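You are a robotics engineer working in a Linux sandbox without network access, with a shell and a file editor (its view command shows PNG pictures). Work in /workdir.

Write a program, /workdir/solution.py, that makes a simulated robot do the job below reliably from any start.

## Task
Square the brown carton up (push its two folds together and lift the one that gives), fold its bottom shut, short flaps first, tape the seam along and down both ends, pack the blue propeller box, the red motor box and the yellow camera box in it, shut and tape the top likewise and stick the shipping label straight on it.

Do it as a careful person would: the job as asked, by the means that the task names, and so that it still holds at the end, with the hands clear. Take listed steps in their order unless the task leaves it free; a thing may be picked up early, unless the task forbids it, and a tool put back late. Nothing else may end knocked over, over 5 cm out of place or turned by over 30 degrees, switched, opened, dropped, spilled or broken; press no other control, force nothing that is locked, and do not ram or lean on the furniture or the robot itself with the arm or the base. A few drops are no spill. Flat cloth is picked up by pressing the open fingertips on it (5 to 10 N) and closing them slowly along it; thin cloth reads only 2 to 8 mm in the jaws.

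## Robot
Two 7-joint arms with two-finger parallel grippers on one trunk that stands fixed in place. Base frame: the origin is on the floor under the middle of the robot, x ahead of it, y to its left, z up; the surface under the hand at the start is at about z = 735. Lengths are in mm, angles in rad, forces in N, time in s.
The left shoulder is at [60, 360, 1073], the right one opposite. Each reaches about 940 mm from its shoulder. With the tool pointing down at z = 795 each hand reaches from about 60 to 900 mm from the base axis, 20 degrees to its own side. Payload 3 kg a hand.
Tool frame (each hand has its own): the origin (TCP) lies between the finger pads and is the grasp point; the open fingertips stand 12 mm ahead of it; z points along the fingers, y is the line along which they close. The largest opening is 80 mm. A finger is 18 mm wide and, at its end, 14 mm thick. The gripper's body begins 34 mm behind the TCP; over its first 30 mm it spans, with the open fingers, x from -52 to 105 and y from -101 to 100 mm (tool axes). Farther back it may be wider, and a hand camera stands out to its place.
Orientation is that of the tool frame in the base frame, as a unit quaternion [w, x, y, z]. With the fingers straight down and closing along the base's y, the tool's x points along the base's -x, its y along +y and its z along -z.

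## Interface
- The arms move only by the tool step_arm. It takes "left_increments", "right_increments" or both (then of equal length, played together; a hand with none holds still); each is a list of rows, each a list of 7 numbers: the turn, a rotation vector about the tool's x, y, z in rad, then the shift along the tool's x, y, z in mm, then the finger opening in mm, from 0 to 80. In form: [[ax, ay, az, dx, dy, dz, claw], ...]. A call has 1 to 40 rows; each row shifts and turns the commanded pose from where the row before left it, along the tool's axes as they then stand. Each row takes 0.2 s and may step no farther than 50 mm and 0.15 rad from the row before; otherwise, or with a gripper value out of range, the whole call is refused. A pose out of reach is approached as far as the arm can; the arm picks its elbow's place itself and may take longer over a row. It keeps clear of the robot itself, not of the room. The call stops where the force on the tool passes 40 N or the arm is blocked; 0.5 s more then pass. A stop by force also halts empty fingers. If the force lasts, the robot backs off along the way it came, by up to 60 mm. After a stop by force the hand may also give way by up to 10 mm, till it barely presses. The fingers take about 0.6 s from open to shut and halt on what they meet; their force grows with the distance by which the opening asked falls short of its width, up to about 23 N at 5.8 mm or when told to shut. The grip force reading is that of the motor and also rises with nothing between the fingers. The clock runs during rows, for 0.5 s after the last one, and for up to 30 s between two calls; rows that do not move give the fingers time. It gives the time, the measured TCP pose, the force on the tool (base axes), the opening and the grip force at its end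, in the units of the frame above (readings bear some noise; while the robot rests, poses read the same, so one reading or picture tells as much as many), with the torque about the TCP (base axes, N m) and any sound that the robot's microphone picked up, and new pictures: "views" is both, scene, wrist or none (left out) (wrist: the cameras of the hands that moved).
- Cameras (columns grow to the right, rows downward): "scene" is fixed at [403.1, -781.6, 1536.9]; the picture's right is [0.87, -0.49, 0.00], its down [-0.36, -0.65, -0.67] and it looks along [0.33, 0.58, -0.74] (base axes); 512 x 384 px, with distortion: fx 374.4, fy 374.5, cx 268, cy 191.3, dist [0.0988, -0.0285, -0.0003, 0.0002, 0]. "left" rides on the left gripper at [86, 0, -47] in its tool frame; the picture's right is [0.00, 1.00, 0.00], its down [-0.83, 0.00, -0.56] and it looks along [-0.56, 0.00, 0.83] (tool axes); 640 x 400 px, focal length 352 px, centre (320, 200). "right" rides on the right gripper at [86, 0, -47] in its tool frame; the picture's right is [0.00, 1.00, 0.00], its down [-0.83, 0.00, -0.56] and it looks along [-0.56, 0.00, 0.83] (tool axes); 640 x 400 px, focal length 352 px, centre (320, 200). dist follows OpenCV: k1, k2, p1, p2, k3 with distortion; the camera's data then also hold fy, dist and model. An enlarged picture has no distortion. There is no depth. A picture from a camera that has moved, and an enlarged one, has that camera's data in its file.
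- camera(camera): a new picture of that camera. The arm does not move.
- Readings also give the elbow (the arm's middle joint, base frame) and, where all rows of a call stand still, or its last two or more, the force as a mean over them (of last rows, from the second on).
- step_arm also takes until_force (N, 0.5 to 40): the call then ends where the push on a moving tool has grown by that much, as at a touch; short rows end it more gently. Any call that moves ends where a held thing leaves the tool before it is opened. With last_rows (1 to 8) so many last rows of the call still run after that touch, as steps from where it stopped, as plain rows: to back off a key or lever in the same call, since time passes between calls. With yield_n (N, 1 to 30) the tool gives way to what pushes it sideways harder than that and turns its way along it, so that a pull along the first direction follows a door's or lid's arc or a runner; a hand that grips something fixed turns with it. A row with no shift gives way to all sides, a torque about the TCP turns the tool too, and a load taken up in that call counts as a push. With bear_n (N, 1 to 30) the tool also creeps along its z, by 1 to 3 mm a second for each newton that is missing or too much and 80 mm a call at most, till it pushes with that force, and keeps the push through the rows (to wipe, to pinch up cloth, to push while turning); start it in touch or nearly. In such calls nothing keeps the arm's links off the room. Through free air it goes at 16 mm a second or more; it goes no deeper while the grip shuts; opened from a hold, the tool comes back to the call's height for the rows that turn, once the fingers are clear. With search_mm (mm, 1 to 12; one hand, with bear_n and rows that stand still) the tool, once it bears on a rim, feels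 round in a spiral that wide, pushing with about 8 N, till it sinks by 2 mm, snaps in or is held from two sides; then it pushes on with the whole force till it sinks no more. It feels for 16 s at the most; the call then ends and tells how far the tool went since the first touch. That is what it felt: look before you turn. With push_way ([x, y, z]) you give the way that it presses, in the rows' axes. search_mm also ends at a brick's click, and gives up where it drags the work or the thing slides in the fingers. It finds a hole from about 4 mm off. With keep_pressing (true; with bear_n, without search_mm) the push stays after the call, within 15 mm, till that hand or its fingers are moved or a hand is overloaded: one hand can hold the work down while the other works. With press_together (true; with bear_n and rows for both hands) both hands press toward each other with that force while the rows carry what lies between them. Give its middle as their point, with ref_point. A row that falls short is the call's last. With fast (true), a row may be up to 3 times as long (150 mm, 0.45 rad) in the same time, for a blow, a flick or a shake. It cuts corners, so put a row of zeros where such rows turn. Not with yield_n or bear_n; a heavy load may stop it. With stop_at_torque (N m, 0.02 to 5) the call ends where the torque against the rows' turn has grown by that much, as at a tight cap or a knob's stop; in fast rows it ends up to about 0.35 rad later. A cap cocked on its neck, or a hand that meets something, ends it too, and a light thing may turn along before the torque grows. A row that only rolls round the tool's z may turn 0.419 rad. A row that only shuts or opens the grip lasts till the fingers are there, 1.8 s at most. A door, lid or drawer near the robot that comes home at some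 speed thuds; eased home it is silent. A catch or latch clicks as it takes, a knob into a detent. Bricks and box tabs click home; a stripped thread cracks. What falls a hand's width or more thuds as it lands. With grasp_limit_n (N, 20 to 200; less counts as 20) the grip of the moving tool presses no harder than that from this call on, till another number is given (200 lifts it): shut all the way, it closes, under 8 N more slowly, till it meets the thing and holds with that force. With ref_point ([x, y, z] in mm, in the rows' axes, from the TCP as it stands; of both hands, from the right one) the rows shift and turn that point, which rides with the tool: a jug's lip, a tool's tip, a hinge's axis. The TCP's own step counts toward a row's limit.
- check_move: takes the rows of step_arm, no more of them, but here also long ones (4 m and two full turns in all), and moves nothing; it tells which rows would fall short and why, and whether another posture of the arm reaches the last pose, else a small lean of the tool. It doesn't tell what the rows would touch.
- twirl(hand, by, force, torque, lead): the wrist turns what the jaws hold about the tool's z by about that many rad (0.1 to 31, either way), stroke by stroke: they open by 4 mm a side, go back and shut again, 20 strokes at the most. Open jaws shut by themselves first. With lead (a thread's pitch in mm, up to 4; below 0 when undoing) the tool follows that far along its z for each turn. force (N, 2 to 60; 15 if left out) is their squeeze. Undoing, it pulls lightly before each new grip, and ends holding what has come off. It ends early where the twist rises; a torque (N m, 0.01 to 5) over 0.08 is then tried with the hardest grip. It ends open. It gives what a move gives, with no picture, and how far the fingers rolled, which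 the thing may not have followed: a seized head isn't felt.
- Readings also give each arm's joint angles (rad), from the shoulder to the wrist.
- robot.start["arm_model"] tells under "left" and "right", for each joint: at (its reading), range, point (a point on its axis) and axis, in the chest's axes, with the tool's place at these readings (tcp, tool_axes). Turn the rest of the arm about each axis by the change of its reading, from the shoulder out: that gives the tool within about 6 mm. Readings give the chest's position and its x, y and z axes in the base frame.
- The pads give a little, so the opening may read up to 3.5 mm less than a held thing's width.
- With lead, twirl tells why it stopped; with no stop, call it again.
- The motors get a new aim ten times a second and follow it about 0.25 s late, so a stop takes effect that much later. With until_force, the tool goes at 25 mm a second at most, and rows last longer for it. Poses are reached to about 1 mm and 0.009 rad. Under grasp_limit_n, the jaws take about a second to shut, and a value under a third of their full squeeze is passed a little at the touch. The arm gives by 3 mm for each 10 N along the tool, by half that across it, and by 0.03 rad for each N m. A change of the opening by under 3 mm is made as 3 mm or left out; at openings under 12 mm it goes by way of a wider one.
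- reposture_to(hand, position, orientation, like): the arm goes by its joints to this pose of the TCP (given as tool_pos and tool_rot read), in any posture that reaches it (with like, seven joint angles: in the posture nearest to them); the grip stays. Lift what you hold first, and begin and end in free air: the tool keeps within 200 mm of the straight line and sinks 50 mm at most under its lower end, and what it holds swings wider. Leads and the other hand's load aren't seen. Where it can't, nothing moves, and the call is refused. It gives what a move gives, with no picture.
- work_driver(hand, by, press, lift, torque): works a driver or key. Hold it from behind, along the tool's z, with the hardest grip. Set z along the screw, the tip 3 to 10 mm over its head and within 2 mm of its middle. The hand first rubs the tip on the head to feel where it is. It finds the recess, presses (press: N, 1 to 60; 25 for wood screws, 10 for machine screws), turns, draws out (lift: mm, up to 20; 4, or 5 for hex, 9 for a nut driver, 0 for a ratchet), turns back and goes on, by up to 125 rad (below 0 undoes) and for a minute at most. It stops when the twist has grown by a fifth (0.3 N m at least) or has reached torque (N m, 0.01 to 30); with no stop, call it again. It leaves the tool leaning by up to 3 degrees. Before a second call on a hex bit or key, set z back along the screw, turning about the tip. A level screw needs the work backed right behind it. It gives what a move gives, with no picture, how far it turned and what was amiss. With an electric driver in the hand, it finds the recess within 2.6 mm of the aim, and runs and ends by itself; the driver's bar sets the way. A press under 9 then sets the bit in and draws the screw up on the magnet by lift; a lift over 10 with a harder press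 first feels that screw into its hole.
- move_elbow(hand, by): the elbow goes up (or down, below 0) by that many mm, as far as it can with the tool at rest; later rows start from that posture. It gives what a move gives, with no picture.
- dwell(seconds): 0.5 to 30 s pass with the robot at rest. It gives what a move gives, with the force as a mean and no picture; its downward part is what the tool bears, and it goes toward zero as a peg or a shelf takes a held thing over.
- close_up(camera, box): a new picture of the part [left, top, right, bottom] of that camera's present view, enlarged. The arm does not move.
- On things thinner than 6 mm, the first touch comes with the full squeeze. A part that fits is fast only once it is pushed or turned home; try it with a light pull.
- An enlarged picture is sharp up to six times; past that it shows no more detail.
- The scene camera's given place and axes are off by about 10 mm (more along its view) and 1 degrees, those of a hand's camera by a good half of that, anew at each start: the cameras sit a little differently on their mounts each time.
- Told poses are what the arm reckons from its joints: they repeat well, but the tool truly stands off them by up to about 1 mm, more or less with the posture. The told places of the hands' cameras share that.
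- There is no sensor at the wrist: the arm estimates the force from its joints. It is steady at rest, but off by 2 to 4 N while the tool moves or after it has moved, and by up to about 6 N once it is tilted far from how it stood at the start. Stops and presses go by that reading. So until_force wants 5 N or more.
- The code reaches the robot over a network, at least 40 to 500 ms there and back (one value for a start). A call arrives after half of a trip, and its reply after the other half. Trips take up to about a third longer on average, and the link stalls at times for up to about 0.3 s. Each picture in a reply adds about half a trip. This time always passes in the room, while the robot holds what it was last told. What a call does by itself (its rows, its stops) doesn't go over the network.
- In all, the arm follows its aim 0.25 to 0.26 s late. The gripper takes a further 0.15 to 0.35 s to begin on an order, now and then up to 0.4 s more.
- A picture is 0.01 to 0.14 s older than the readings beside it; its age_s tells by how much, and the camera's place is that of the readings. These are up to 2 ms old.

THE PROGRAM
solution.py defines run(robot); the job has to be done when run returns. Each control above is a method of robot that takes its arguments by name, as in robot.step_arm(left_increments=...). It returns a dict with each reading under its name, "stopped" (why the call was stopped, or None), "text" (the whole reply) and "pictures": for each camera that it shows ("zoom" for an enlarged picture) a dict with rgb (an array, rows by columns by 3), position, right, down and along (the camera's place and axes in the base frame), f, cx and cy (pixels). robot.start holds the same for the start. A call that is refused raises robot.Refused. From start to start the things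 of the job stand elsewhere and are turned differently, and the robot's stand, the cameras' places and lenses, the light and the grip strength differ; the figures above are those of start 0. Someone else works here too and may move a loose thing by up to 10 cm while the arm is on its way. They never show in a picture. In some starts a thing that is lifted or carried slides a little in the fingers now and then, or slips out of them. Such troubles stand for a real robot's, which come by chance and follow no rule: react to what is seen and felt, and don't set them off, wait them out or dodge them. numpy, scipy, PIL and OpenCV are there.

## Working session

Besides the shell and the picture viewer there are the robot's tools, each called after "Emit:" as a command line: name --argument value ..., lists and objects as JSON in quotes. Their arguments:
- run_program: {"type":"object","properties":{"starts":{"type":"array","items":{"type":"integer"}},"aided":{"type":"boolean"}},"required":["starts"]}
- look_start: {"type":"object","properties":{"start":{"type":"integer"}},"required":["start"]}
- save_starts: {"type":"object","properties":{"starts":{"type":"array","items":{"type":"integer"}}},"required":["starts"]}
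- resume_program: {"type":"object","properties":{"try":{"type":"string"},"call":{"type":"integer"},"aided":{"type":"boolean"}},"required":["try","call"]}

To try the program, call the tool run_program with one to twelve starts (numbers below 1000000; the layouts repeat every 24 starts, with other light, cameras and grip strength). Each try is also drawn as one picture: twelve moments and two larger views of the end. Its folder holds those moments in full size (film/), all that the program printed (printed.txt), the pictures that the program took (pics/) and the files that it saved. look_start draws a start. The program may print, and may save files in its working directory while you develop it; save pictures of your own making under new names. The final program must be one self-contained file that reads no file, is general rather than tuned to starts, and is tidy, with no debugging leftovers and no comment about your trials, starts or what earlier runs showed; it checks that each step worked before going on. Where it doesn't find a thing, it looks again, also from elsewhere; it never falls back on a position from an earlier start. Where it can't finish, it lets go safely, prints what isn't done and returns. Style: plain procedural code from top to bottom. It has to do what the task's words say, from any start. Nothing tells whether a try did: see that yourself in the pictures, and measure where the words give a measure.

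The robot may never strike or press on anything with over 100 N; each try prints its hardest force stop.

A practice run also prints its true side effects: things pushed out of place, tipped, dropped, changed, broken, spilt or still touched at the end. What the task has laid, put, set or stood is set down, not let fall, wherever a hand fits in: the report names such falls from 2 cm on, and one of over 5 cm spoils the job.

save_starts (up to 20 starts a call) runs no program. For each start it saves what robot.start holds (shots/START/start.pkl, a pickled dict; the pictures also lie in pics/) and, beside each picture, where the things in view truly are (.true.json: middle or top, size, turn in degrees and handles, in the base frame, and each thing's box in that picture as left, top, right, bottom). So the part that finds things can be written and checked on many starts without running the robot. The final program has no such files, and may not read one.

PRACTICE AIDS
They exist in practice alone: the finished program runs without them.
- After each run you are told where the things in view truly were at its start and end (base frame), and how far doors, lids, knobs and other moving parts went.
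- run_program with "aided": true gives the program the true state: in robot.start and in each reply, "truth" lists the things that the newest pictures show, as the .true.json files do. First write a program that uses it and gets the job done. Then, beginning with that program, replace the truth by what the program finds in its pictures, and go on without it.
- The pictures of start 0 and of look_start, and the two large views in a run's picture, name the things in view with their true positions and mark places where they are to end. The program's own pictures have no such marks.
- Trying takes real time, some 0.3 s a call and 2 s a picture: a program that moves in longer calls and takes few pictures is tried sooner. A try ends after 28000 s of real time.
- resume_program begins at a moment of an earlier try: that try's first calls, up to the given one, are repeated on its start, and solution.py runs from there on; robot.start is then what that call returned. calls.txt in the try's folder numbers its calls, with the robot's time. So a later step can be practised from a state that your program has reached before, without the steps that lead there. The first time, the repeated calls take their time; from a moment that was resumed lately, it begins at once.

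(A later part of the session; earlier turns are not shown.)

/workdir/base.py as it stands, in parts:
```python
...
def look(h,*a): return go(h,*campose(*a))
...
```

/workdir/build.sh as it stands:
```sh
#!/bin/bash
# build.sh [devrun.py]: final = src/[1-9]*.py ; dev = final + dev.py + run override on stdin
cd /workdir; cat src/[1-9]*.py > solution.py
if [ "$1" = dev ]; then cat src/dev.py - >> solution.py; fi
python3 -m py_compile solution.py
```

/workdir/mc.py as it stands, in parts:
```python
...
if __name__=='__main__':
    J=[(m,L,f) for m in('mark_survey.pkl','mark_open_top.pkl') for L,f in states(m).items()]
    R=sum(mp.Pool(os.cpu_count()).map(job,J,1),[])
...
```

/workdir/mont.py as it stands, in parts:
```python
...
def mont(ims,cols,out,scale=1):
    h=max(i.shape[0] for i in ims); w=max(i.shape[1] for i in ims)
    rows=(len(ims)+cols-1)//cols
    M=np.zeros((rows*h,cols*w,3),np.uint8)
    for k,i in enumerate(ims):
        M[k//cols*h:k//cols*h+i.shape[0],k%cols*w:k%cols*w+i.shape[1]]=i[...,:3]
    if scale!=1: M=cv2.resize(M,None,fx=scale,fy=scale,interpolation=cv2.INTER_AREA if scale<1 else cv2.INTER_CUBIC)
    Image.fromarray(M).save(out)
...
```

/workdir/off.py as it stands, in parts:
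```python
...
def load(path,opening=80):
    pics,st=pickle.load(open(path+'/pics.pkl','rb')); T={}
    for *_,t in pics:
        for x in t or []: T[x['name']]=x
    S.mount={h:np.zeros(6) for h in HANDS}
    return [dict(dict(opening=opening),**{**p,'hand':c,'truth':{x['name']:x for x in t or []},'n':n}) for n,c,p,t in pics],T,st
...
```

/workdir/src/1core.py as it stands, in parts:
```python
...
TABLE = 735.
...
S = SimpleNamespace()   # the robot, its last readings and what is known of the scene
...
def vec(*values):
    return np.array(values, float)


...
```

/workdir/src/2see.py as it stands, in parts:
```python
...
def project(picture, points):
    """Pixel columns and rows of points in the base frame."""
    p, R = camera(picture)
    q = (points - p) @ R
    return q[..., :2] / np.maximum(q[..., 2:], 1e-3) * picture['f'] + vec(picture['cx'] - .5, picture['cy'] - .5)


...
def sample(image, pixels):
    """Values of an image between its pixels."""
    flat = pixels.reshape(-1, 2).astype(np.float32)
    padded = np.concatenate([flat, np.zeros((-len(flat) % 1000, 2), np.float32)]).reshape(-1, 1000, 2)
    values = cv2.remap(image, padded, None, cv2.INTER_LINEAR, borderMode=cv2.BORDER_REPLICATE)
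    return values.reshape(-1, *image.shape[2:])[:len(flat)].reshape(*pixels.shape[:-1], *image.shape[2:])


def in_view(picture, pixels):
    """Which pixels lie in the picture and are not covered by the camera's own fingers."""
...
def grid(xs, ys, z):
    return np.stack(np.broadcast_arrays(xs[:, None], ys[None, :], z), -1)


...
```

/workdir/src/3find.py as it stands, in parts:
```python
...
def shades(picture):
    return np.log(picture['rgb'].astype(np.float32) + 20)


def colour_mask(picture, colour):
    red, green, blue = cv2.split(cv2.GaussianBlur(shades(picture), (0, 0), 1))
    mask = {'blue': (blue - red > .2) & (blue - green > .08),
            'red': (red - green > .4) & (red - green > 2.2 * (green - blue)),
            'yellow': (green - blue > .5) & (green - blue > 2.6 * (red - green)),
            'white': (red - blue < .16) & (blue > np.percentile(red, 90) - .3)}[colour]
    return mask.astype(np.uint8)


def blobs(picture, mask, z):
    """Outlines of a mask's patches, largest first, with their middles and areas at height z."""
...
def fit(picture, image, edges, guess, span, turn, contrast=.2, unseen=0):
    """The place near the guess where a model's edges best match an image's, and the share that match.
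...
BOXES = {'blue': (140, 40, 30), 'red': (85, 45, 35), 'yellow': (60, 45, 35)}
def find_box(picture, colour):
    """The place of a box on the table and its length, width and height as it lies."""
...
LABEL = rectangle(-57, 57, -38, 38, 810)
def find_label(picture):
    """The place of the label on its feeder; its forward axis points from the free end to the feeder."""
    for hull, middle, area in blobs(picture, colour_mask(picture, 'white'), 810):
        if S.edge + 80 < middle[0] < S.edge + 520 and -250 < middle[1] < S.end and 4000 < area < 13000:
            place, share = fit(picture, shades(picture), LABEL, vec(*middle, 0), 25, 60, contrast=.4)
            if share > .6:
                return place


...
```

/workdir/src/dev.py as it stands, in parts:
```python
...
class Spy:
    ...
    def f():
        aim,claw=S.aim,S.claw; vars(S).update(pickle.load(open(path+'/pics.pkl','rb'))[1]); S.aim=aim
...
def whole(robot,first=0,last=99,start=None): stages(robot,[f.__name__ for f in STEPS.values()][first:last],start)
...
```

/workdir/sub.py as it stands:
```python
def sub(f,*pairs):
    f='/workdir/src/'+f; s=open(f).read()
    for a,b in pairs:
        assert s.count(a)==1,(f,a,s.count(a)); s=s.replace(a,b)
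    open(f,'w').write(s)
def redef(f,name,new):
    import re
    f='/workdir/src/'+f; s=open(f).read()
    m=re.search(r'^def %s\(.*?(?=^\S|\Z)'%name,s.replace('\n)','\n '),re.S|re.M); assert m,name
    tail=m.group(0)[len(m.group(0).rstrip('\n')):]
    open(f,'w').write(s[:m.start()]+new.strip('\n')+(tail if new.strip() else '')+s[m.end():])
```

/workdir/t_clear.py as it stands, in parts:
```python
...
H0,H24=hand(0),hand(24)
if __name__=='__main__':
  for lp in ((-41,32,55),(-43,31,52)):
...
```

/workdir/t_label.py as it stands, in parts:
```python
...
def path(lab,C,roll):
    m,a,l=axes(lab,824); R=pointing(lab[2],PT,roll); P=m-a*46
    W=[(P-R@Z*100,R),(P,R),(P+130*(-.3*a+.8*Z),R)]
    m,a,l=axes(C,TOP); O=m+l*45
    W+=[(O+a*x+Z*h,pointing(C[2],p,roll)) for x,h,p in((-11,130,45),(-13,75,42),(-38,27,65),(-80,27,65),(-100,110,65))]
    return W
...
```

View /workdir/v/m.png

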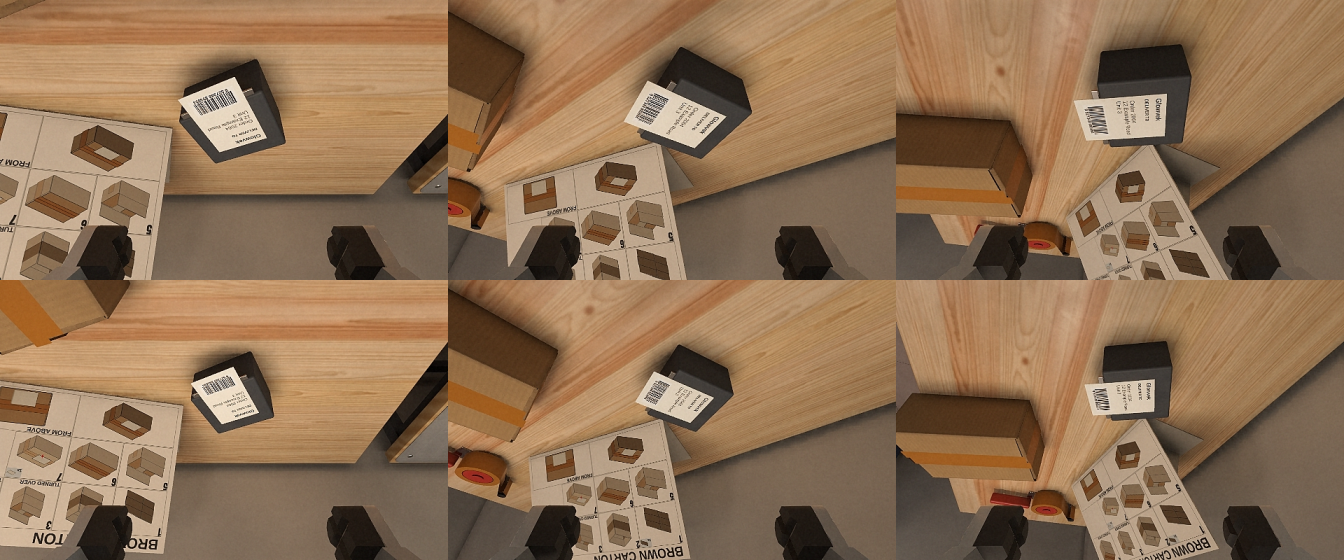

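View /workdir/v/m2.png

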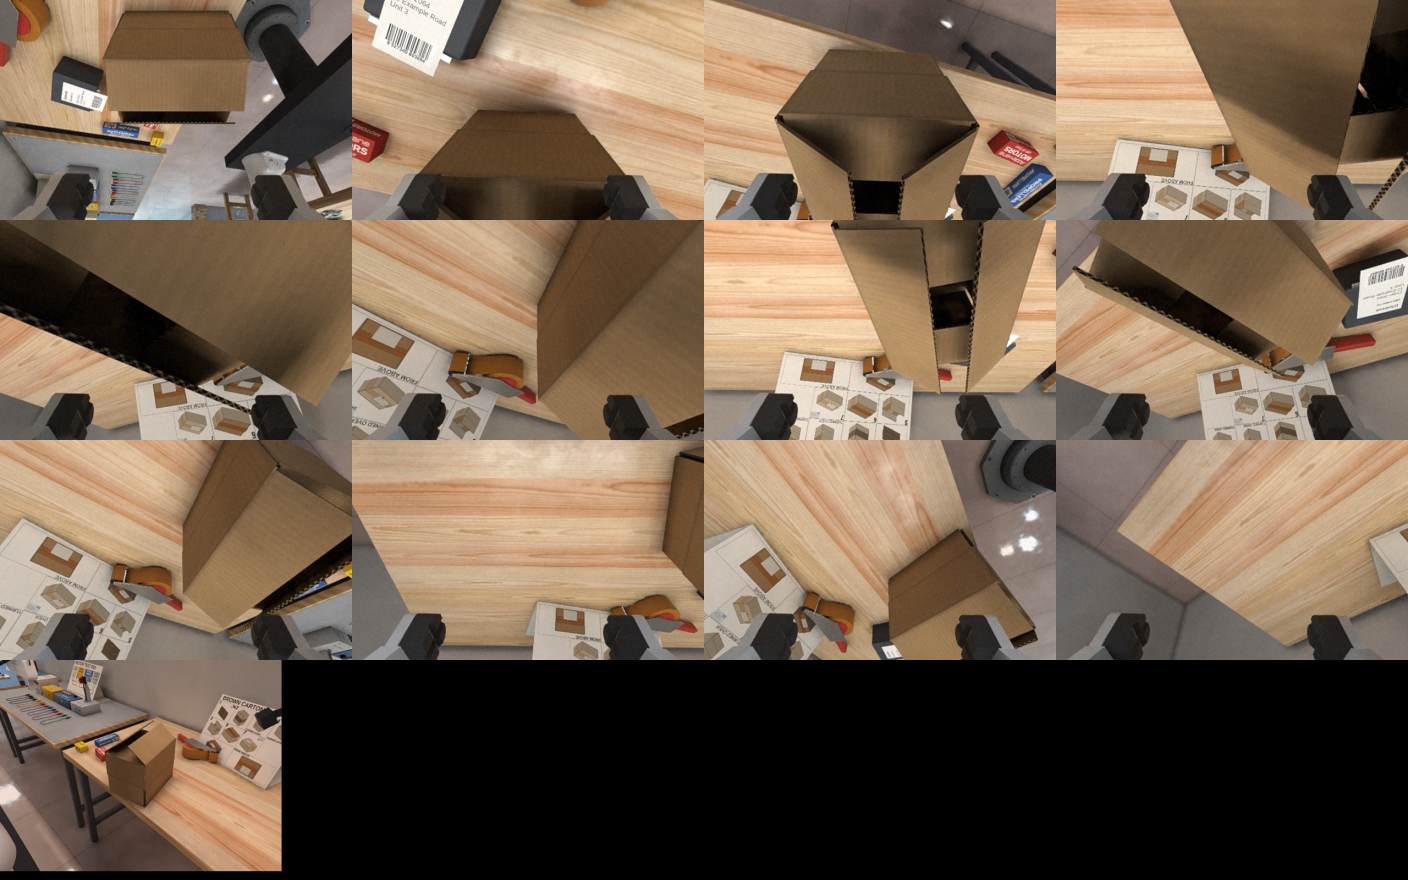

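```bash
cd /workdir; cat off.py | head -40; cat > /tmp/t100.py <<'E'
import pickle,sys,numpy as np
sys.path.insert(0,'/workdir')
src=''.join(open('/workdir/src/'+f).read() for f in ['1core.py','2see.py','3find.py','4boxes.py','5carton.py','6seal.py','7pack.py','8label.py','9run.py'])
exec(src)
pics,st=pickle.load(open('/workdir/runs/122_start100/pics.pkl','rb')); vars(S).update(st)
from PIL import Image
ims=[]
for n,h,p,t in pics[-6:]:
    p=dict(p,hand=h)
    sh=cv2.GaussianBlur(shades(p),(0,0),1); r,g,b=cv2.split(sh)
    px=project(p,vec(*S.label[:2],810)[None]+grid(np.arange(-20,21,5.),np.arange(-20,21,5.),0).reshape(-1,3))
    v=sample(sh,px)
    print(n,'label r-b',np.round(np.percentile(v[:,0]-v[:,2],[10,50,90]),2),'blue',np.round(np.percentile(v[:,2],[50,90]),2),'p90red',np.percentile(r,90).round(2),'table r-b',np.median(r-b).round(2),[(m.round(),round(a)) for _,m,a in blobs(p,colour_mask(p,'white'),810)][:3])
    ims.append(np.dstack([colour_mask(p,'white')*255]*3))
from mont import mont
mont(ims,3,'/workdir/v/m.png',.5)
E
python3 /tmp/t100.py; cat src/4boxes.py
```

```text
import glob,pickle,time,sys
for f in sorted(glob.glob('/workdir/src/[1-9]*.py')): exec(open(f).read())
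np.set_printoptions(suppress=True,precision=2,linewidth=200)
def load(path,opening=80):
    pics,st=pickle.load(open(path+'/pics.pkl','rb')); T={}
    for *_,t in pics:
        for x in t or []: T[x['name']]=x
    S.mount={h:np.zeros(6) for h in HANDS}
    return [dict(dict(opening=opening),**{**p,'hand':c,'truth':{x['name']:x for x in t or []},'n':n}) for n,c,p,t in pics],T,st
def show(ims,cols=3,sc=1,out='v/a.png'):
    ims=list(ims)+[0*ims[0]]*(-len(ims)%cols)
    cv2.imwrite(out,cv2.resize(np.vstack([np.hstack(ims[i:i+cols]) for i in range(0,len(ims),cols)]),None,fx=sc,fy=sc,interpolation=cv2.INTER_AREA)[...,::-1])
def draw(p,edges,place,im=None,col=(0,255,0)):
    im=p['rgb'].copy() if im is None else im
    for e in edges:
        a,b=project(p,placed(vec(*place)[None],np.array(e[:2]))[0]); cv2.line(im,tuple((a*16).astype(int)),tuple((b*16).astype(int)),col,1,cv2.LINE_AA,4)
    return im
def err(p,t,dy=0,per=360): return None if p is None else (p-vec(*t['centre'][:2],0)+Z*(wrap(p[2]-t['yaw']-dy,per)-p[2])).round(1)
def ortho(p,place,z,xr,yr,res=.4,st=20):
    xs,ys=np.arange(*xr,res),np.arange(yr[1],yr[0],-res); G=grid(xs,ys,z).swapaxes(0,1); W=placed(vec(*place)[None],G.reshape(-1,3))[0].reshape(G.shape)
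    o=sample(p['rgb'],project(p,W)).copy(); g=o.copy()
    if st:
        for v in range(-600,600,st): cv2.line(g,(int((v-xs[0])/res),0),(int((v-xs[0])/res),3000),(0,255,0) if v else (0,0,255)); cv2.line(g,(0,int((ys[0]-v)/res)),(3000,int((ys[0]-v)/res)),(0,255,0) if v else (0,0,255))
    return cv2.addWeighted(o,.7,g,.3,0)
331 label r-b [0.16 0.17 0.24] blue [5.35 5.36] p90red 5.37 table r-b 0.46 [(array([858., 102.]), 2906)]
333 label r-b [0.17 0.17 0.24] blue [5.32 5.34] p90red 5.34 table r-b 0.48 [(array([859.,  97.]), 2271)]
335 label r-b [0.18 0.19 0.24] blue [5.26 5.28] p90red 5.3 table r-b 0.49 [(array([857., 101.]), 1889)]
337 label r-b [0.16 0.17 0.23] blue [5.37 5.39] p90red 5.4 table r-b 0.46 [(array([858., 102.]), 2921)]
339 label r-b [0.16 0.17 0.24] blue [5.3  5.32] p90red 5.32 table r-b 0.48 [(array([857., 102.]), 2559)]
342 label r-b [0.17 0.18 0.24] blue [5.29 5.3 ] p90red 5.31 table r-b 0.47 [(array([858., 100.]), 2228)]

# ---------------------------------------------------------------- survey

def survey():
    """Calibrate the cameras, find everything and choose where to work."""
    views = [((vec(400, 150, 1190), rot(Y, -8) @ DOWN), (vec(400, -430, 1190), rot(Y, -8) @ DOWN)),
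             ((vec(620, 260, 1080), rot(Z, -90) @ DOWN), (vec(620, -440, 1080), rot(Z, 90) @ DOWN)),
             ((vec(620, 100, 1000), rot(Z, 45) @ DOWN), (vec(620, -340, 1000), rot(Z, -45) @ DOWN))]
    pictures = {hand: [] for hand in HANDS}
    for left, right in views:
        travel(over=0, left=left, right=right)
        for hand in HANDS:
            pictures[hand].append(photograph(hand))
    S.clear = 900

    def first(hand, what, finder, y):
        for picture in pictures[hand]:
            found = finder(picture)
            if found is not None:
                return found
        return seek(hand, what, finder, around(vec(S.edge + 220, y, TABLE), 420))

    S.edge, S.end = find_table(pictures['left'][1], pictures['left'][0])
    guess = vec(S.edge + 190, -170, 0)
    S.carton = find_carton(pictures['right'][0], FLAT, guess, 150, 40, least=-1)
    calibrate(pictures)
    S.carton = first('right', 'the carton', lambda p: find_carton(p, FLAT, guess, 150, 40), -250)
    calibrate(pictures)     # the second round finds more of the grain
    S.edge, S.end = find_table(pictures['left'][1], pictures['left'][0])
    S.boxes = {colour: first('left', f'the {colour} box', lambda p: find_box(p, colour), 120) for colour in BOXES}
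    S.label = first('left', 'the label', find_label, 120)
    S.gun = first('right', 'the tape gun', find_gun, -560)
    roll = placed(S.gun[None], vec(35, 10, 0)[None])[0, 0]
    S.lying = vec(S.edge + 85, max(-135, roll[1] + 378), 0)
    S.standing = taping_place()
    S.upright = vec(min(S.standing[0] - 6, max(S.edge + 85, 630)), -120, -24)
    S.parking = max(S.lying[1] + 215, S.standing[1] + 225)


# ---------------------------------------------------------------- handling the boxes

# How each box is held for packing: the hand's lean, and how far from the box's middle it grips.
HOLDS = {'blue': (14, 11), 'red': (10, -22), 'yellow': (22, 10)}


def hand_points(opening):
    """Points on the outside of the fingers, the gripper's body and its camera, in tool axes."""
    half = opening / 2
    finger = (half, 12), (half + 14, 12), (half + 26, -8)
    points = [(x, s * y, z) for x in (-10, 10) for s in (-1, 1) for y, z in finger]
    points += [(x, y, z) for x in (-19, 19) for y in np.linspace(-102, 102, 9) for z in (-34, -100)]
    points += [(x, y, z) for x in (-52, 80, 115) for y in (-17, 17) for z in (-45, -85)]
    return np.array(points + [(50 * cos(a), 50 * sin(a), z) for a in range(0, 360, 45) for z in (-112, -160, -200)])


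def gap(points, solids):
    """The least distance from points to solids, each a place, half a length, half a width and a top."""
    least = np.inf
    for place, length, breadth, top in solids:
        local = (points - vec(*place[:2], top)) @ rot(Z, place[2])
        outside = np.stack([np.abs(local[..., 0]) - length, np.abs(local[..., 1]) - breadth, local[..., 2]], -1)
        distances = np.linalg.norm(np.maximum(outside, 0), axis=-1) + np.minimum(outside.max(-1), 0)
        least = np.minimum(least, distances.min(-1))
    return least


def feeder():
    return vec(*placed(S.label[None], vec(14, 0, 0)[None])[0, 0, :2], S.label[2]), 73, 60, 812


def obstacles(but, packing):
    """What stands around a box: the feeder, the other boxes and, at packing time, the open carton."""
    solids = [feeder()] + [(place, size[0] / 2, size[1] / 2, TABLE + size[2])
                           for colour, (place, size) in S.boxes.items() if colour != but]
    if S.erect or packing:
        carton = S.carton if S.erect else S.upright
        solids += [(carton, 125, 158, 900), (carton, 125, 88, 925)]
    return solids


def reach(hand, p, R):
    """How far the wrist is from the shoulder, measured level."""
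    return np.linalg.norm((p - 207 * R[:, 2] - SHOULDER[hand])[:2])


def comfort(p, R, opening, solids):
    """How well the left hand fits among solids and reaches a pose; None if it does not."""
    points, far = p + hand_points(opening) @ R.T, stretch('left', p, R)
    room = min(gap(points, solids), points[:, 2].min() - TABLE + 2)
    twist = wrap(lean_and_spin(R)[1] - bearing(p - SHOULDER['left']) + 45)
    if room > 4 and far < 705 and abs(twist) < 135:
        return min(room, 14) - abs(twist) / 20 - max(far - 660, 0) / 3


def best_grasp(colour, place, size, packing):
    """The roomiest way for the left hand to take a box, or None: a waypoint, and the tilt and offset of the hold."""
    ways = [HOLDS[colour]] if packing else [(tilt, share * (size[0] / 2 - 18))
                                            for tilt in (0, 10, -10, 20, -20, 32, 45) for share in (0, -.7, .7)]
    solids, opening, options = obstacles(colour, packing), min(size[1] + 20, 80), []
    for yaw in (place[2], place[2] + 180):
        for tilt, offset in ways:
            for roll in (0, -6, 6, -12, 12):
                R = rot(Z, yaw) @ rot(X, roll) @ rot(Y, tilt) @ DOWN
                p = vec(*place[:2], TABLE + size[2] - 3) + rot(Z, yaw) @ X * offset
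                score = comfort(p, R, opening, solids)
                if score is not None:
                    cost = abs(roll) + (abs(tilt) + abs(offset)) / 4 * (not packing)
                    options.append((score - cost, (p, R, opening), (tilt, offset)))
    return max(options, key=lambda option: option[0])[1:] if options else None


def held_at(place, z, hold):
    """The pose that brings the held box level to a place, its top at height z."""
    tilt, offset = hold
    return vec(*place[:2], z - 3) + rot(Z, place[2]) @ X * offset, rot(Z, place[2]) @ rot(Y, tilt) @ DOWN


def look_for_box(colour, here=False):
    """Look where the box was last, and then over the rest of the table."""
    last = vec(*S.boxes[colour][0][:2], TABLE)
    views = [viewpoint(last, 330), viewpoint(last, 430, -35), viewpoint(last, 430, 35)]
    views += [viewpoint(vec(S.edge + 130, y, TABLE), 460, spin) for y, spin in ((220, 0), (60, -90), (-80, -45))]
    S.boxes[colour] = seek('left', f'the {colour} box', lambda p: find_box(p, colour), views, here)


def take_box(colour, packing):
    """Pick a box up with the left hand and tell how it is held; None if there is no way to take it so."""
    for attempt in range(6):
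        place, size = S.boxes[colour]
        grasp = best_grasp(colour, place, size, packing)
        if grasp is None:
            return None
        travel(over=S.clear, left=shifted(grasp[0], Z * 50))
        look_for_box(colour, here=True)
        if np.linalg.norm(S.boxes[colour][0][:2] - place[:2]) > 15:
            continue
        grasp = best_grasp(colour, *S.boxes[colour], packing)
        if grasp is None:
            return None
        above = shifted(grasp[0], Z * 40)
        near = np.linalg.norm(above[0] - S.aim['left'][0]) < 25 and np.trace(above[1].T @ S.aim['left'][1]) > 2.95
        travel(over=0 if near else S.clear, left=above)
        if not go('left', grasp[0], step=12, until_force=12) and holds(grip('left', 0), colour):
            go('left', shifted(S.aim['left'], Z * 30), step=15)
            if holds(width('left'), colour):
                return grasp[1]
        let_go(colour)
    raise Trouble(f'the {colour} box could not be picked up')


def holds(opening, colour):
    return abs(opening + 1 - S.boxes[colour][1][1]) < 5


def let_go(colour):
    grip('left', min(S.boxes[colour][1][1] + 14, 80))
    go('left', shifted(S.aim['left'], Z * 30), step=12)
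    go('left', shifted(S.aim['left'], Z * 60))


def set_down(colour, spot, hold):
    """Stand the held box on the table and see where it has come to lie."""
    size = S.boxes[colour][1]
    goal = held_at(spot, TABLE + size[2], hold)
    travel(over=S.clear if S.erect else 865, left=shifted(goal, Z * 40))
    go('left', shifted(goal, Z * .5), step=8, until_force=12)
    S.boxes[colour] = (spot, size)
    let_go(colour)
    look_for_box(colour, here=True)


def find_fallen(colour):
    """Find a box again that has slipped out of the fingers."""
    S.boxes[colour] = (vec(*pose('left')[0][:2], 0), S.boxes[colour][1])
    grip('left', 80)
    look_for_box(colour)


def outline(place, size):
    points = grid(np.linspace(-.5, .5, 7) * size[0], np.linspace(-.5, .5, 3) * size[1], TABLE)
    return placed(place[None], points.reshape(-1, 3))[0]


def clear_of_the_work(place, size):
    """Whether a box is clear of the carton, and of the left hand's camera when the carton is turned over."""
    points = outline(place, size)
    return points[:, 1].min() > S.parking and gap(points, [(S.standing, 45, 250, 800)]) > 0


def out_of_the_way(colour, place, size):
    return (S.erect or clear_of_the_work(place, size)) and best_grasp(colour, place, size, True) is not None


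def parking_spot(colour, hold):
    """A free place for the held box; if there is a choice, one from where it can be taken for packing."""
    place, size = S.boxes[colour]
    solids, spots = obstacles(colour, False), []
    for x in np.arange(S.edge + 35, S.edge + 300, 15):
        for y in np.arange(S.parking + 25, S.end - 30, 15):
            for yaw in (0, -90, 90, 180):
                spot = vec(x, y, yaw)
                points = outline(spot, size)
                room = min(gap(points, solids) - 30, points[:, 0].min() - S.edge - 12, S.end - 12 - points[:, 1].max())
                free = room > -20 and points[:, 0].min() > S.edge + 8 and points[:, 1].max() < S.end - 8
                score = comfort(*held_at(spot, TABLE + size[2], hold), size[1] + 14, solids) if free else None
                if score is not None and clear_of_the_work(spot, size):
                    distance = np.linalg.norm(vec(x, y) - place[:2])
                    spots.append((min(room, 20) + min(room, 0) + score / 2 + min(y, 260) / 8 - distance / 40, spot))
    spots = [spot for _, spot in sorted(spots, key=lambda s: -s[0])] + [place]
    return next((spot for spot in spots if out_of_the_way(colour, spot, size)), spots[0])


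def best_nudge(colour):
    """A waypoint that presses the shut fingertips on a box and the way to draw it from there, or None."""
    (place, size), solids = S.boxes[colour], obstacles(colour, False)
    top, ahead, _ = axes(place, TABLE + size[2])
    leans = [np.eye(3)] + [rot(rot(Z, angle) @ X, 15) for angle in range(0, 360, 45)]
    presses = [shifted(touching(top + ahead * share * (size[0] - 30), Z, lean @ rot(Z, spin) @ DOWN), -Z * 5)
               for share in (0, -.25, .25, -.5, .5) for lean in leans for spin in range(0, 360, 15)]
    rated = [(score - np.linalg.norm(press[0] - top) / 8, press) for press in presses
             if (score := comfort(*press, solids)) is not None]
    options = []
    for way in [rot(Z, angle) @ X * length for angle in range(0, 360, 30) for length in (40, 70, 100)]:
        path = np.vstack([outline(place + way * share, size) for share in (.3, .6, 1)])
        room = gap(path, solids) - min(gap(outline(place, size), solids) - 4, 0)
        if (room > 3 and path[:, 0].min() > S.edge + 10 and path[:, 1].max() < S.end - 10
                and best_grasp(colour, place + way * .7, size, False)):
            for score, press in sorted(rated, key=lambda rating: -rating[0])[:20]:
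                if all(comfort(*shifted(press, way * share), solids) is not None for share in (.5, 1)):
                    options.append((score + min(room, 15) - np.linalg.norm(way) / 10, press, way))
                    break
    return max(options, key=lambda option: option[0])[1:] if options else None


def nudge(colour):
    """Draw a box that the hand cannot get round to where it can."""
    look_for_box(colour)
    plan = best_nudge(colour)
    if plan is None:
        raise Trouble(f'the {colour} box is out of reach')
    press, way = plan
    travel(over=S.clear, left=shifted(press, Z * 25))
    go('left', press, shifted(press, way), shifted(press, way + Z * 25), step=7)
    look_for_box(colour)


def put_aside(colour):
    """Move a box to where it is clear of the work and easy to take."""
    for attempt in range(7):
        if out_of_the_way(colour, *S.boxes[colour]):
            return
        try:
            hold = take_box(colour, False)
            if hold is None:
                nudge(colour)
                continue
            set_down(colour, parking_spot(colour, hold), hold)
            if clear_of_the_work(*S.boxes[colour]):
                return
        except Slipped:
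            find_fallen(colour)
    raise Trouble(f'the {colour} box could not be put aside')


def clear_the_table():
    """Put the boxes aside, from the left on; one that is hemmed in waits for its neighbours to go."""
    rest('right')
    done = []
    while waiting := [c for c, box in S.boxes.items() if c not in done and not out_of_the_way(c, *box)]:
        done.append(max(waiting, key=lambda c: (best_grasp(c, *S.boxes[c], False) is not None, S.boxes[c][0][1])))
        put_aside(done[-1])
```

```bash
cd /workdir; cat > t_cast.py <<'E'
from off import *
import re
seen={}
for d in sorted(glob.glob('runs/*_start*/pics.pkl')):
    s=int(re.search(r'start(\d+)',d).group(1)); 
    if int(d[5:8])>=95 and __import__('os').path.exists(d.replace('pics.pkl','mark_survey.pkl')): seen[s]=d[:-9]
print(len(seen))
rows=[]
for s,d in sorted(seen.items()):
    P,T,st=load(d); sv=pickle.load(open(d+'/mark_survey.pkl','rb'))[0]; vars(S).update(sv)
    o=[]
    for p in P[:6]:
        if p['hand']!='left': continue
        sh=cv2.GaussianBlur(shades(p),(0,0),1)
        px=project(p,vec(*S.label[:2],810)[None]+grid(np.arange(-24,25,4.),np.arange(-24,25,4.),0).reshape(-1,3))
        if not in_view(p,px).all(): continue
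        v=sample(sh,px); v=v[v[:,2]>np.median(v[:,2])]
        tp=project(p,grid(np.arange(S.edge+20,S.edge+300,10.),np.arange(0,S.end-20,10.),TABLE).reshape(-1,3)); tp=tp[in_view(p,tp)]
        t=np.median(sample(sh,tp)@np.array([[1,0,-1],[1,-1,0]]).T,0)
        o.append((np.median(v[:,0]-v[:,2]),np.median(v[:,0]-v[:,1]),*t,np.median(v[:,2])-np.percentile(sh[...,0],90)))
    if o: rows.append((s,*np.mean(o,0)))
rows=np.array(rows); rows=rows[np.argsort(rows[:,1])]
print(rows[:8]);print(rows[-12:]); print('min',rows.min(0),'max',rows.max(0)); d=rows[:,3]-rows[:,1]; print('table-label',np.sort(d).round(2))
E
python3 t_cast.py
```

```text
71
[[94.   -0.09 -0.06  0.25  0.1   0.13]
 [41.   -0.06 -0.04  0.22  0.08  0.1 ]
 [29.   -0.04 -0.03  0.39  0.17  0.11]
 [37.   -0.02 -0.02  0.31  0.12  0.08]
 [61.   -0.02 -0.01  0.27  0.13  0.08]
 [42.   -0.01 -0.01  0.28  0.13  0.2 ]
 [30.   -0.   -0.    0.32  0.16  0.03]
 [53.   -0.   -0.    0.34  0.15  0.11]]
[[ 36.     0.07   0.03   0.4    0.19   0.1 ]
 [ 59.     0.07   0.02   0.45   0.2    0.12]
 [ 49.     0.07   0.02   0.41   0.18   0.12]
 [ 95.     0.07   0.03   0.4    0.18   0.1 ]
 [ 87.     0.08   0.02   0.43   0.2    0.07]
 [ 64.     0.08   0.02   0.42   0.18   0.09]
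 [ 92.     0.08   0.03   0.39   0.17   0.12]
 [ 58.     0.09   0.02   0.44   0.2    0.08]
 [ 52.     0.11   0.04   0.48   0.23   0.03]
 [ 85.     0.11   0.06   0.45   0.22   0.02]
 [ 24.     0.15   0.09   0.51   0.25  -0.  ]
 [100.     0.18   0.07   0.54   0.24  -0.01]]
min [13.   -0.09 -0.06  0.22  0.04 -0.02] max [104.     0.18   0.09   0.54   0.26   0.2 ]
table-label [0.26 0.27 0.28 0.28 0.29 0.29 0.3  0.3  0.3  0.31 0.31 0.31 0.31 0.31 0.31 0.32 0.32 0.32 0.32 0.32 0.33 0.33 0.33 0.33 0.33 0.33 0.33 0.33 0.33 0.34 0.34 0.34 0.34 0.34 0.34 0.34 0.34 0.34 0.35
 0.35 0.35 0.35 0.35 0.36 0.36 0.36 0.36 0.36 0.36 0.37 0.38 0.38 0.38 0.38 0.38 0.38 0.38 0.38 0.39 0.39 0.39 0.4  0.4  0.4  0.41 0.41 0.42 0.42 0.43 0.45 0.48]
```

```bash
cd /workdir; grep -H "left the tool" runs/*/log.txt | grep -v "l(" | grep "right hand" | sed 's/runs.//; s/.log.txt//; s/(right hand).*//' | cut -c1-140 | tail -40; ls runs/122_start101
```

```text
054_start19:#118 r(627,-496,952) e(-206,-347,-90) F(0,-1,0) g0 stopped in row 5 
054_start19:FAIL Trouble('a move ended early: stopped in row 5 
083_start15:#115 r(708,-512,1057) e(-122,-368,2) F(-2,-1,1) g0 stopped in row 15 
084_start11:#131 r(834,-639,916) e(7,-522,-140) F(-1,2,1) g0 stopped in row 5 
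084_start7:#309 r(662,-650,916) e(-127,-543,-60) F(0,-2,-1) g0 stopped in row 5 
087_start17:#309 r(794,-552,866) e(-1,0,82) F(-1,-2,2) g0 stopped in row 15 
087_start8:#268 r(723,-265,1069) e(-69,-168,93) F(0,0,-1) g0 stopped in row 26 
087_start9:#98 r(756,-525,989) e(-31,-422,-67) F(0,-3,0) g0 stopped in row 10 
087_start9:#302 r(768,-554,950) e(-24,-448,-27) F(2,-3,0) g0 stopped in row 7 
088_start1:#125 r(737,-615,812) e(-57,-495,-244) F(0,3,3) g0 stopped in row 1 
088_start12:#134 r(641,-299,938) e(-61,-172,-117) F(-1,0,-2) g0 stopped in row 10 
089_start8:#88 r(682,-507,809) e(0,0,0) F(0,1,1) g0 stopped in row 3 
090_start1:#127 r(736,-619,813) e(-56,-496,-243) F(2,3,5) g0 stopped in row 1 
090_start12:#152 r(620,-680,808) e(-1,-1,-1) F(2,1,-1) g0 stopped in row 3 
090_start12:#348 r(702,-406,951) e(-4,-284,-25) F(-1,1,-2) g0 stopped in row 9 
090_start12:#388 r(693,-438,934) e(-13,-317,-42) F(-1,1,-2) g0 stopped in row 8 
090_start15:#132 r(731,-583,853) e(-60,-439,-202) F(0,-1,0) g0 stopped in row 4 
099_start29:#108 r(759,-299,1020) e(5,-181,-35) F(-3,0,-4) g0 stopped in row 13 
100_start29:#121 r(787,-108,1056) e(-1,1,1) F(-2,0,-4) g0 stopped in row 4 
102_start48:#127 r(790,-683,809) e(1,1,0) F(0,0,1) g0 stopped in row 3 
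102_start48:#157 r(732,-436,932) e(-21,-319,-123) F(-1,-1,2) g0 stopped in row 10 
102_start48:#176 r(788,-684,800) e(0,-1,35) F(0,-1,1) g0 stopped in row 10 
102_start48:#385 r(785,-664,818) e(26,-550,-158) F(-1,1,1) g0 stopped in row 1 
107_start51:#310 r(843,-632,807) e(0,0,-2) F(0,-1,1) g0 stopped in row 3 
110_start63:#130 r(801,-138,1056) e(19,4,0) F(1,-4,0) g0 stopped in row 21 
110_start68:#283 r(691,-444,878) e(-25,-361,-98) F(0,0,1) g0 stopped in row 5 
110_start68:#323 r(670,-526,808) e(1,0,-1) F(1,0,0) g0 stopped in row 3 
119_start86:#123 r(736,-400,907) e(-76,-314,-149) F(0,-1,1) g0 stopped in row 8 
119_start86:#180 r(779,-529,811) e(0,0,0) F(1,1,1) g0 stopped in row 2 
119_start90:#131 r(735,-433,926) e(-16,-316,-129) F(0,-1,1) g0 stopped in row 10 
122_start101:#122 r(780,-214,1055) e(30,-100,0) F(-1,0,2) g0 stopped in row 16 
calls.txt
film
film.png
log.txt
mark_clear_the_table.pkl
mark_fold_bottom.pkl
mark_square_carton.pkl
mark_survey.pkl
pics
pics.pkl
printed.txt
s01.png
solution.py
```

```bash
cd /workdir; python3 - <<'E'
from sub import *
sub('3find.py',('''def colour_mask(picture, colour):''','''def colour_mask(picture, colour, warmth=.16):
    """The pixels of a colour; 'warmth' is how much redder than blue a white thing may look."""'''),
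("(red - blue < .16)","(red - blue < warmth)"),
('''    for hull, middle, area in blobs(picture, colour_mask(picture, 'white'), 810):
        if S.edge + 80 < middle[0] < S.edge + 520 and -250 < middle[1] < S.end and 4000 < area < 13000:
            place, share = fit(picture, shades(picture), LABEL, vec(*middle, 0), 25, 60, contrast=.4)
            if share > .6:
                return place
''','''    for warmth in (.16, .3, .02):
        for hull, middle, area in blobs(picture, colour_mask(picture, 'white', warmth), 810):
            if S.edge + 80 < middle[0] < S.edge + 520 and -250 < middle[1] < S.end and 4000 < area < 13000:
                place, share = fit(picture, shades(picture), LABEL, vec(*middle, 0), 25, 60, contrast=.4)
                if share > .6:
                    return place
'''))
E
cat > t_cast2.py <<'E'
from off import *
import re,os
from multiprocessing import Pool
seen={}
for d in sorted(glob.glob('runs/*_start*/pics.pkl')):
    s=int(re.search(r'start(\d+)',d).group(1))
    if int(d[5:8])>=119 and os.path.exists(d.replace('pics.pkl','mark_survey.pkl')): seen[s]=d[:-9]
def one(a):
    s,d=a; cv2.setNumThreads(1)
    P,T,st=load(d); sv=pickle.load(open(d+'/mark_survey.pkl','rb'))[0]; vars(S).update(sv); out=[]
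    for g in ((0,0,0),(.1,0,-.1),(-.1,0,.1),(0,.08,0),(0,-.08,0)):
        Q=[dict(p,rgb=np.clip(p['rgb']*np.exp(vec(*g)*1.15),0,255).astype(np.uint8)) for p in P[:6]]
        L=[p for p in Q if p['hand']=='left']; R=[p for p in Q if p['hand']=='right']
        def first(ps,f,ref):
            for k,p in enumerate(ps):
                r=f(p)
                if r is not None:
                    r=r[0] if isinstance(r,tuple) else r
                    return str(k) if np.linalg.norm(r[:2]-ref[:2])<6 else 'X'
            return '-'
        out.append(''.join([first(L,lambda p:find_box(p,c),S.boxes[c][0]) for c in BOXES]+[first(L,find_label,S.label),first(R,find_gun,S.gun)]))
    return s,out
if __name__=='__main__':
    with Pool(os.cpu_count()) as p:
        for r in p.imap(one,sorted(seen.items())): print(*r)
E
nproc; time python3 t_cast2.py
```

```text
2
71 ['00000', '00000', '00000', '00000', '00-00']
82 ['00000', '20000', '00000', '00000', '00-00']
83 ['00000', '10000', '00000', '00000', '00200']
84 ['00000', '20000', '00000', '00000', '00-00']
85 ['00000', '-0000', '00000', '00000', '00200']
86 ['00000', '00000', '00000', '00000', '00000']
87 ['10000', '21000', '01000', '11000', '10-00']
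88 ['00000', '00000', '00000', '00000', '00000']
89 ['00000', '00000', '00000', '00000', '00200']
90 ['00000', '20000', '00000', '00000', '00200']
91 ['00000', '00200', '00000', '00000', '0020X']
92 ['00000', '00000', '00000', '00000', '00000']
93 ['00000', '00000', '00000', '00000', '00-00']
94 ['00000', 'X0000', '00000', '00000', '00200']
95 ['00000', '00000', '00000', '00000', '00-00']
96 ['00000', '00000', '00000', '00000', '00000']
97 ['00000', '00000', '00000', '00000', '00000']
98 ['00000', '00000', '00000', '00000', '00000']
99 ['00000', '21100', '00000', '01000', '00200']
100 ['00000', '102-0', '00000', '00000', '00200']
101 ['00000', '10000', '00000', '00000', '00-00']
102 ['00000', '00000', '00000', '00000', '00-0X']
103 ['00000', '00000', '00000', '00000', '00X00']
104 ['00000', '00000', '00000', '00000', '00000']
real	4m39.428s
user	7m57.156s
sys	1m7.217s
```

```bash
cd /workdir; ./build.sh dev <<'E'
def run(robot): whole(robot)
E
cat sum.sh
```

```text
#!/bin/bash
# sum.sh NNN [lines]: stage marks and failure tail of every try of a run
for R in runs/$1_*; do echo "### $R $(grep '^==' $R/log.txt | awk '{printf "%s:%s ",substr($2,1,9),$4}') $(cat $R/printed.txt|tail -2)"
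grep -h "thud\|left the tool" $R/log.txt | cut -c1-200
if grep -q FAIL $R/log.txt; then grep -B${2:-4} -A1 FAIL $R/log.txt | sed 's/  */ /g' | cut -c1-260; fi; done; date
```

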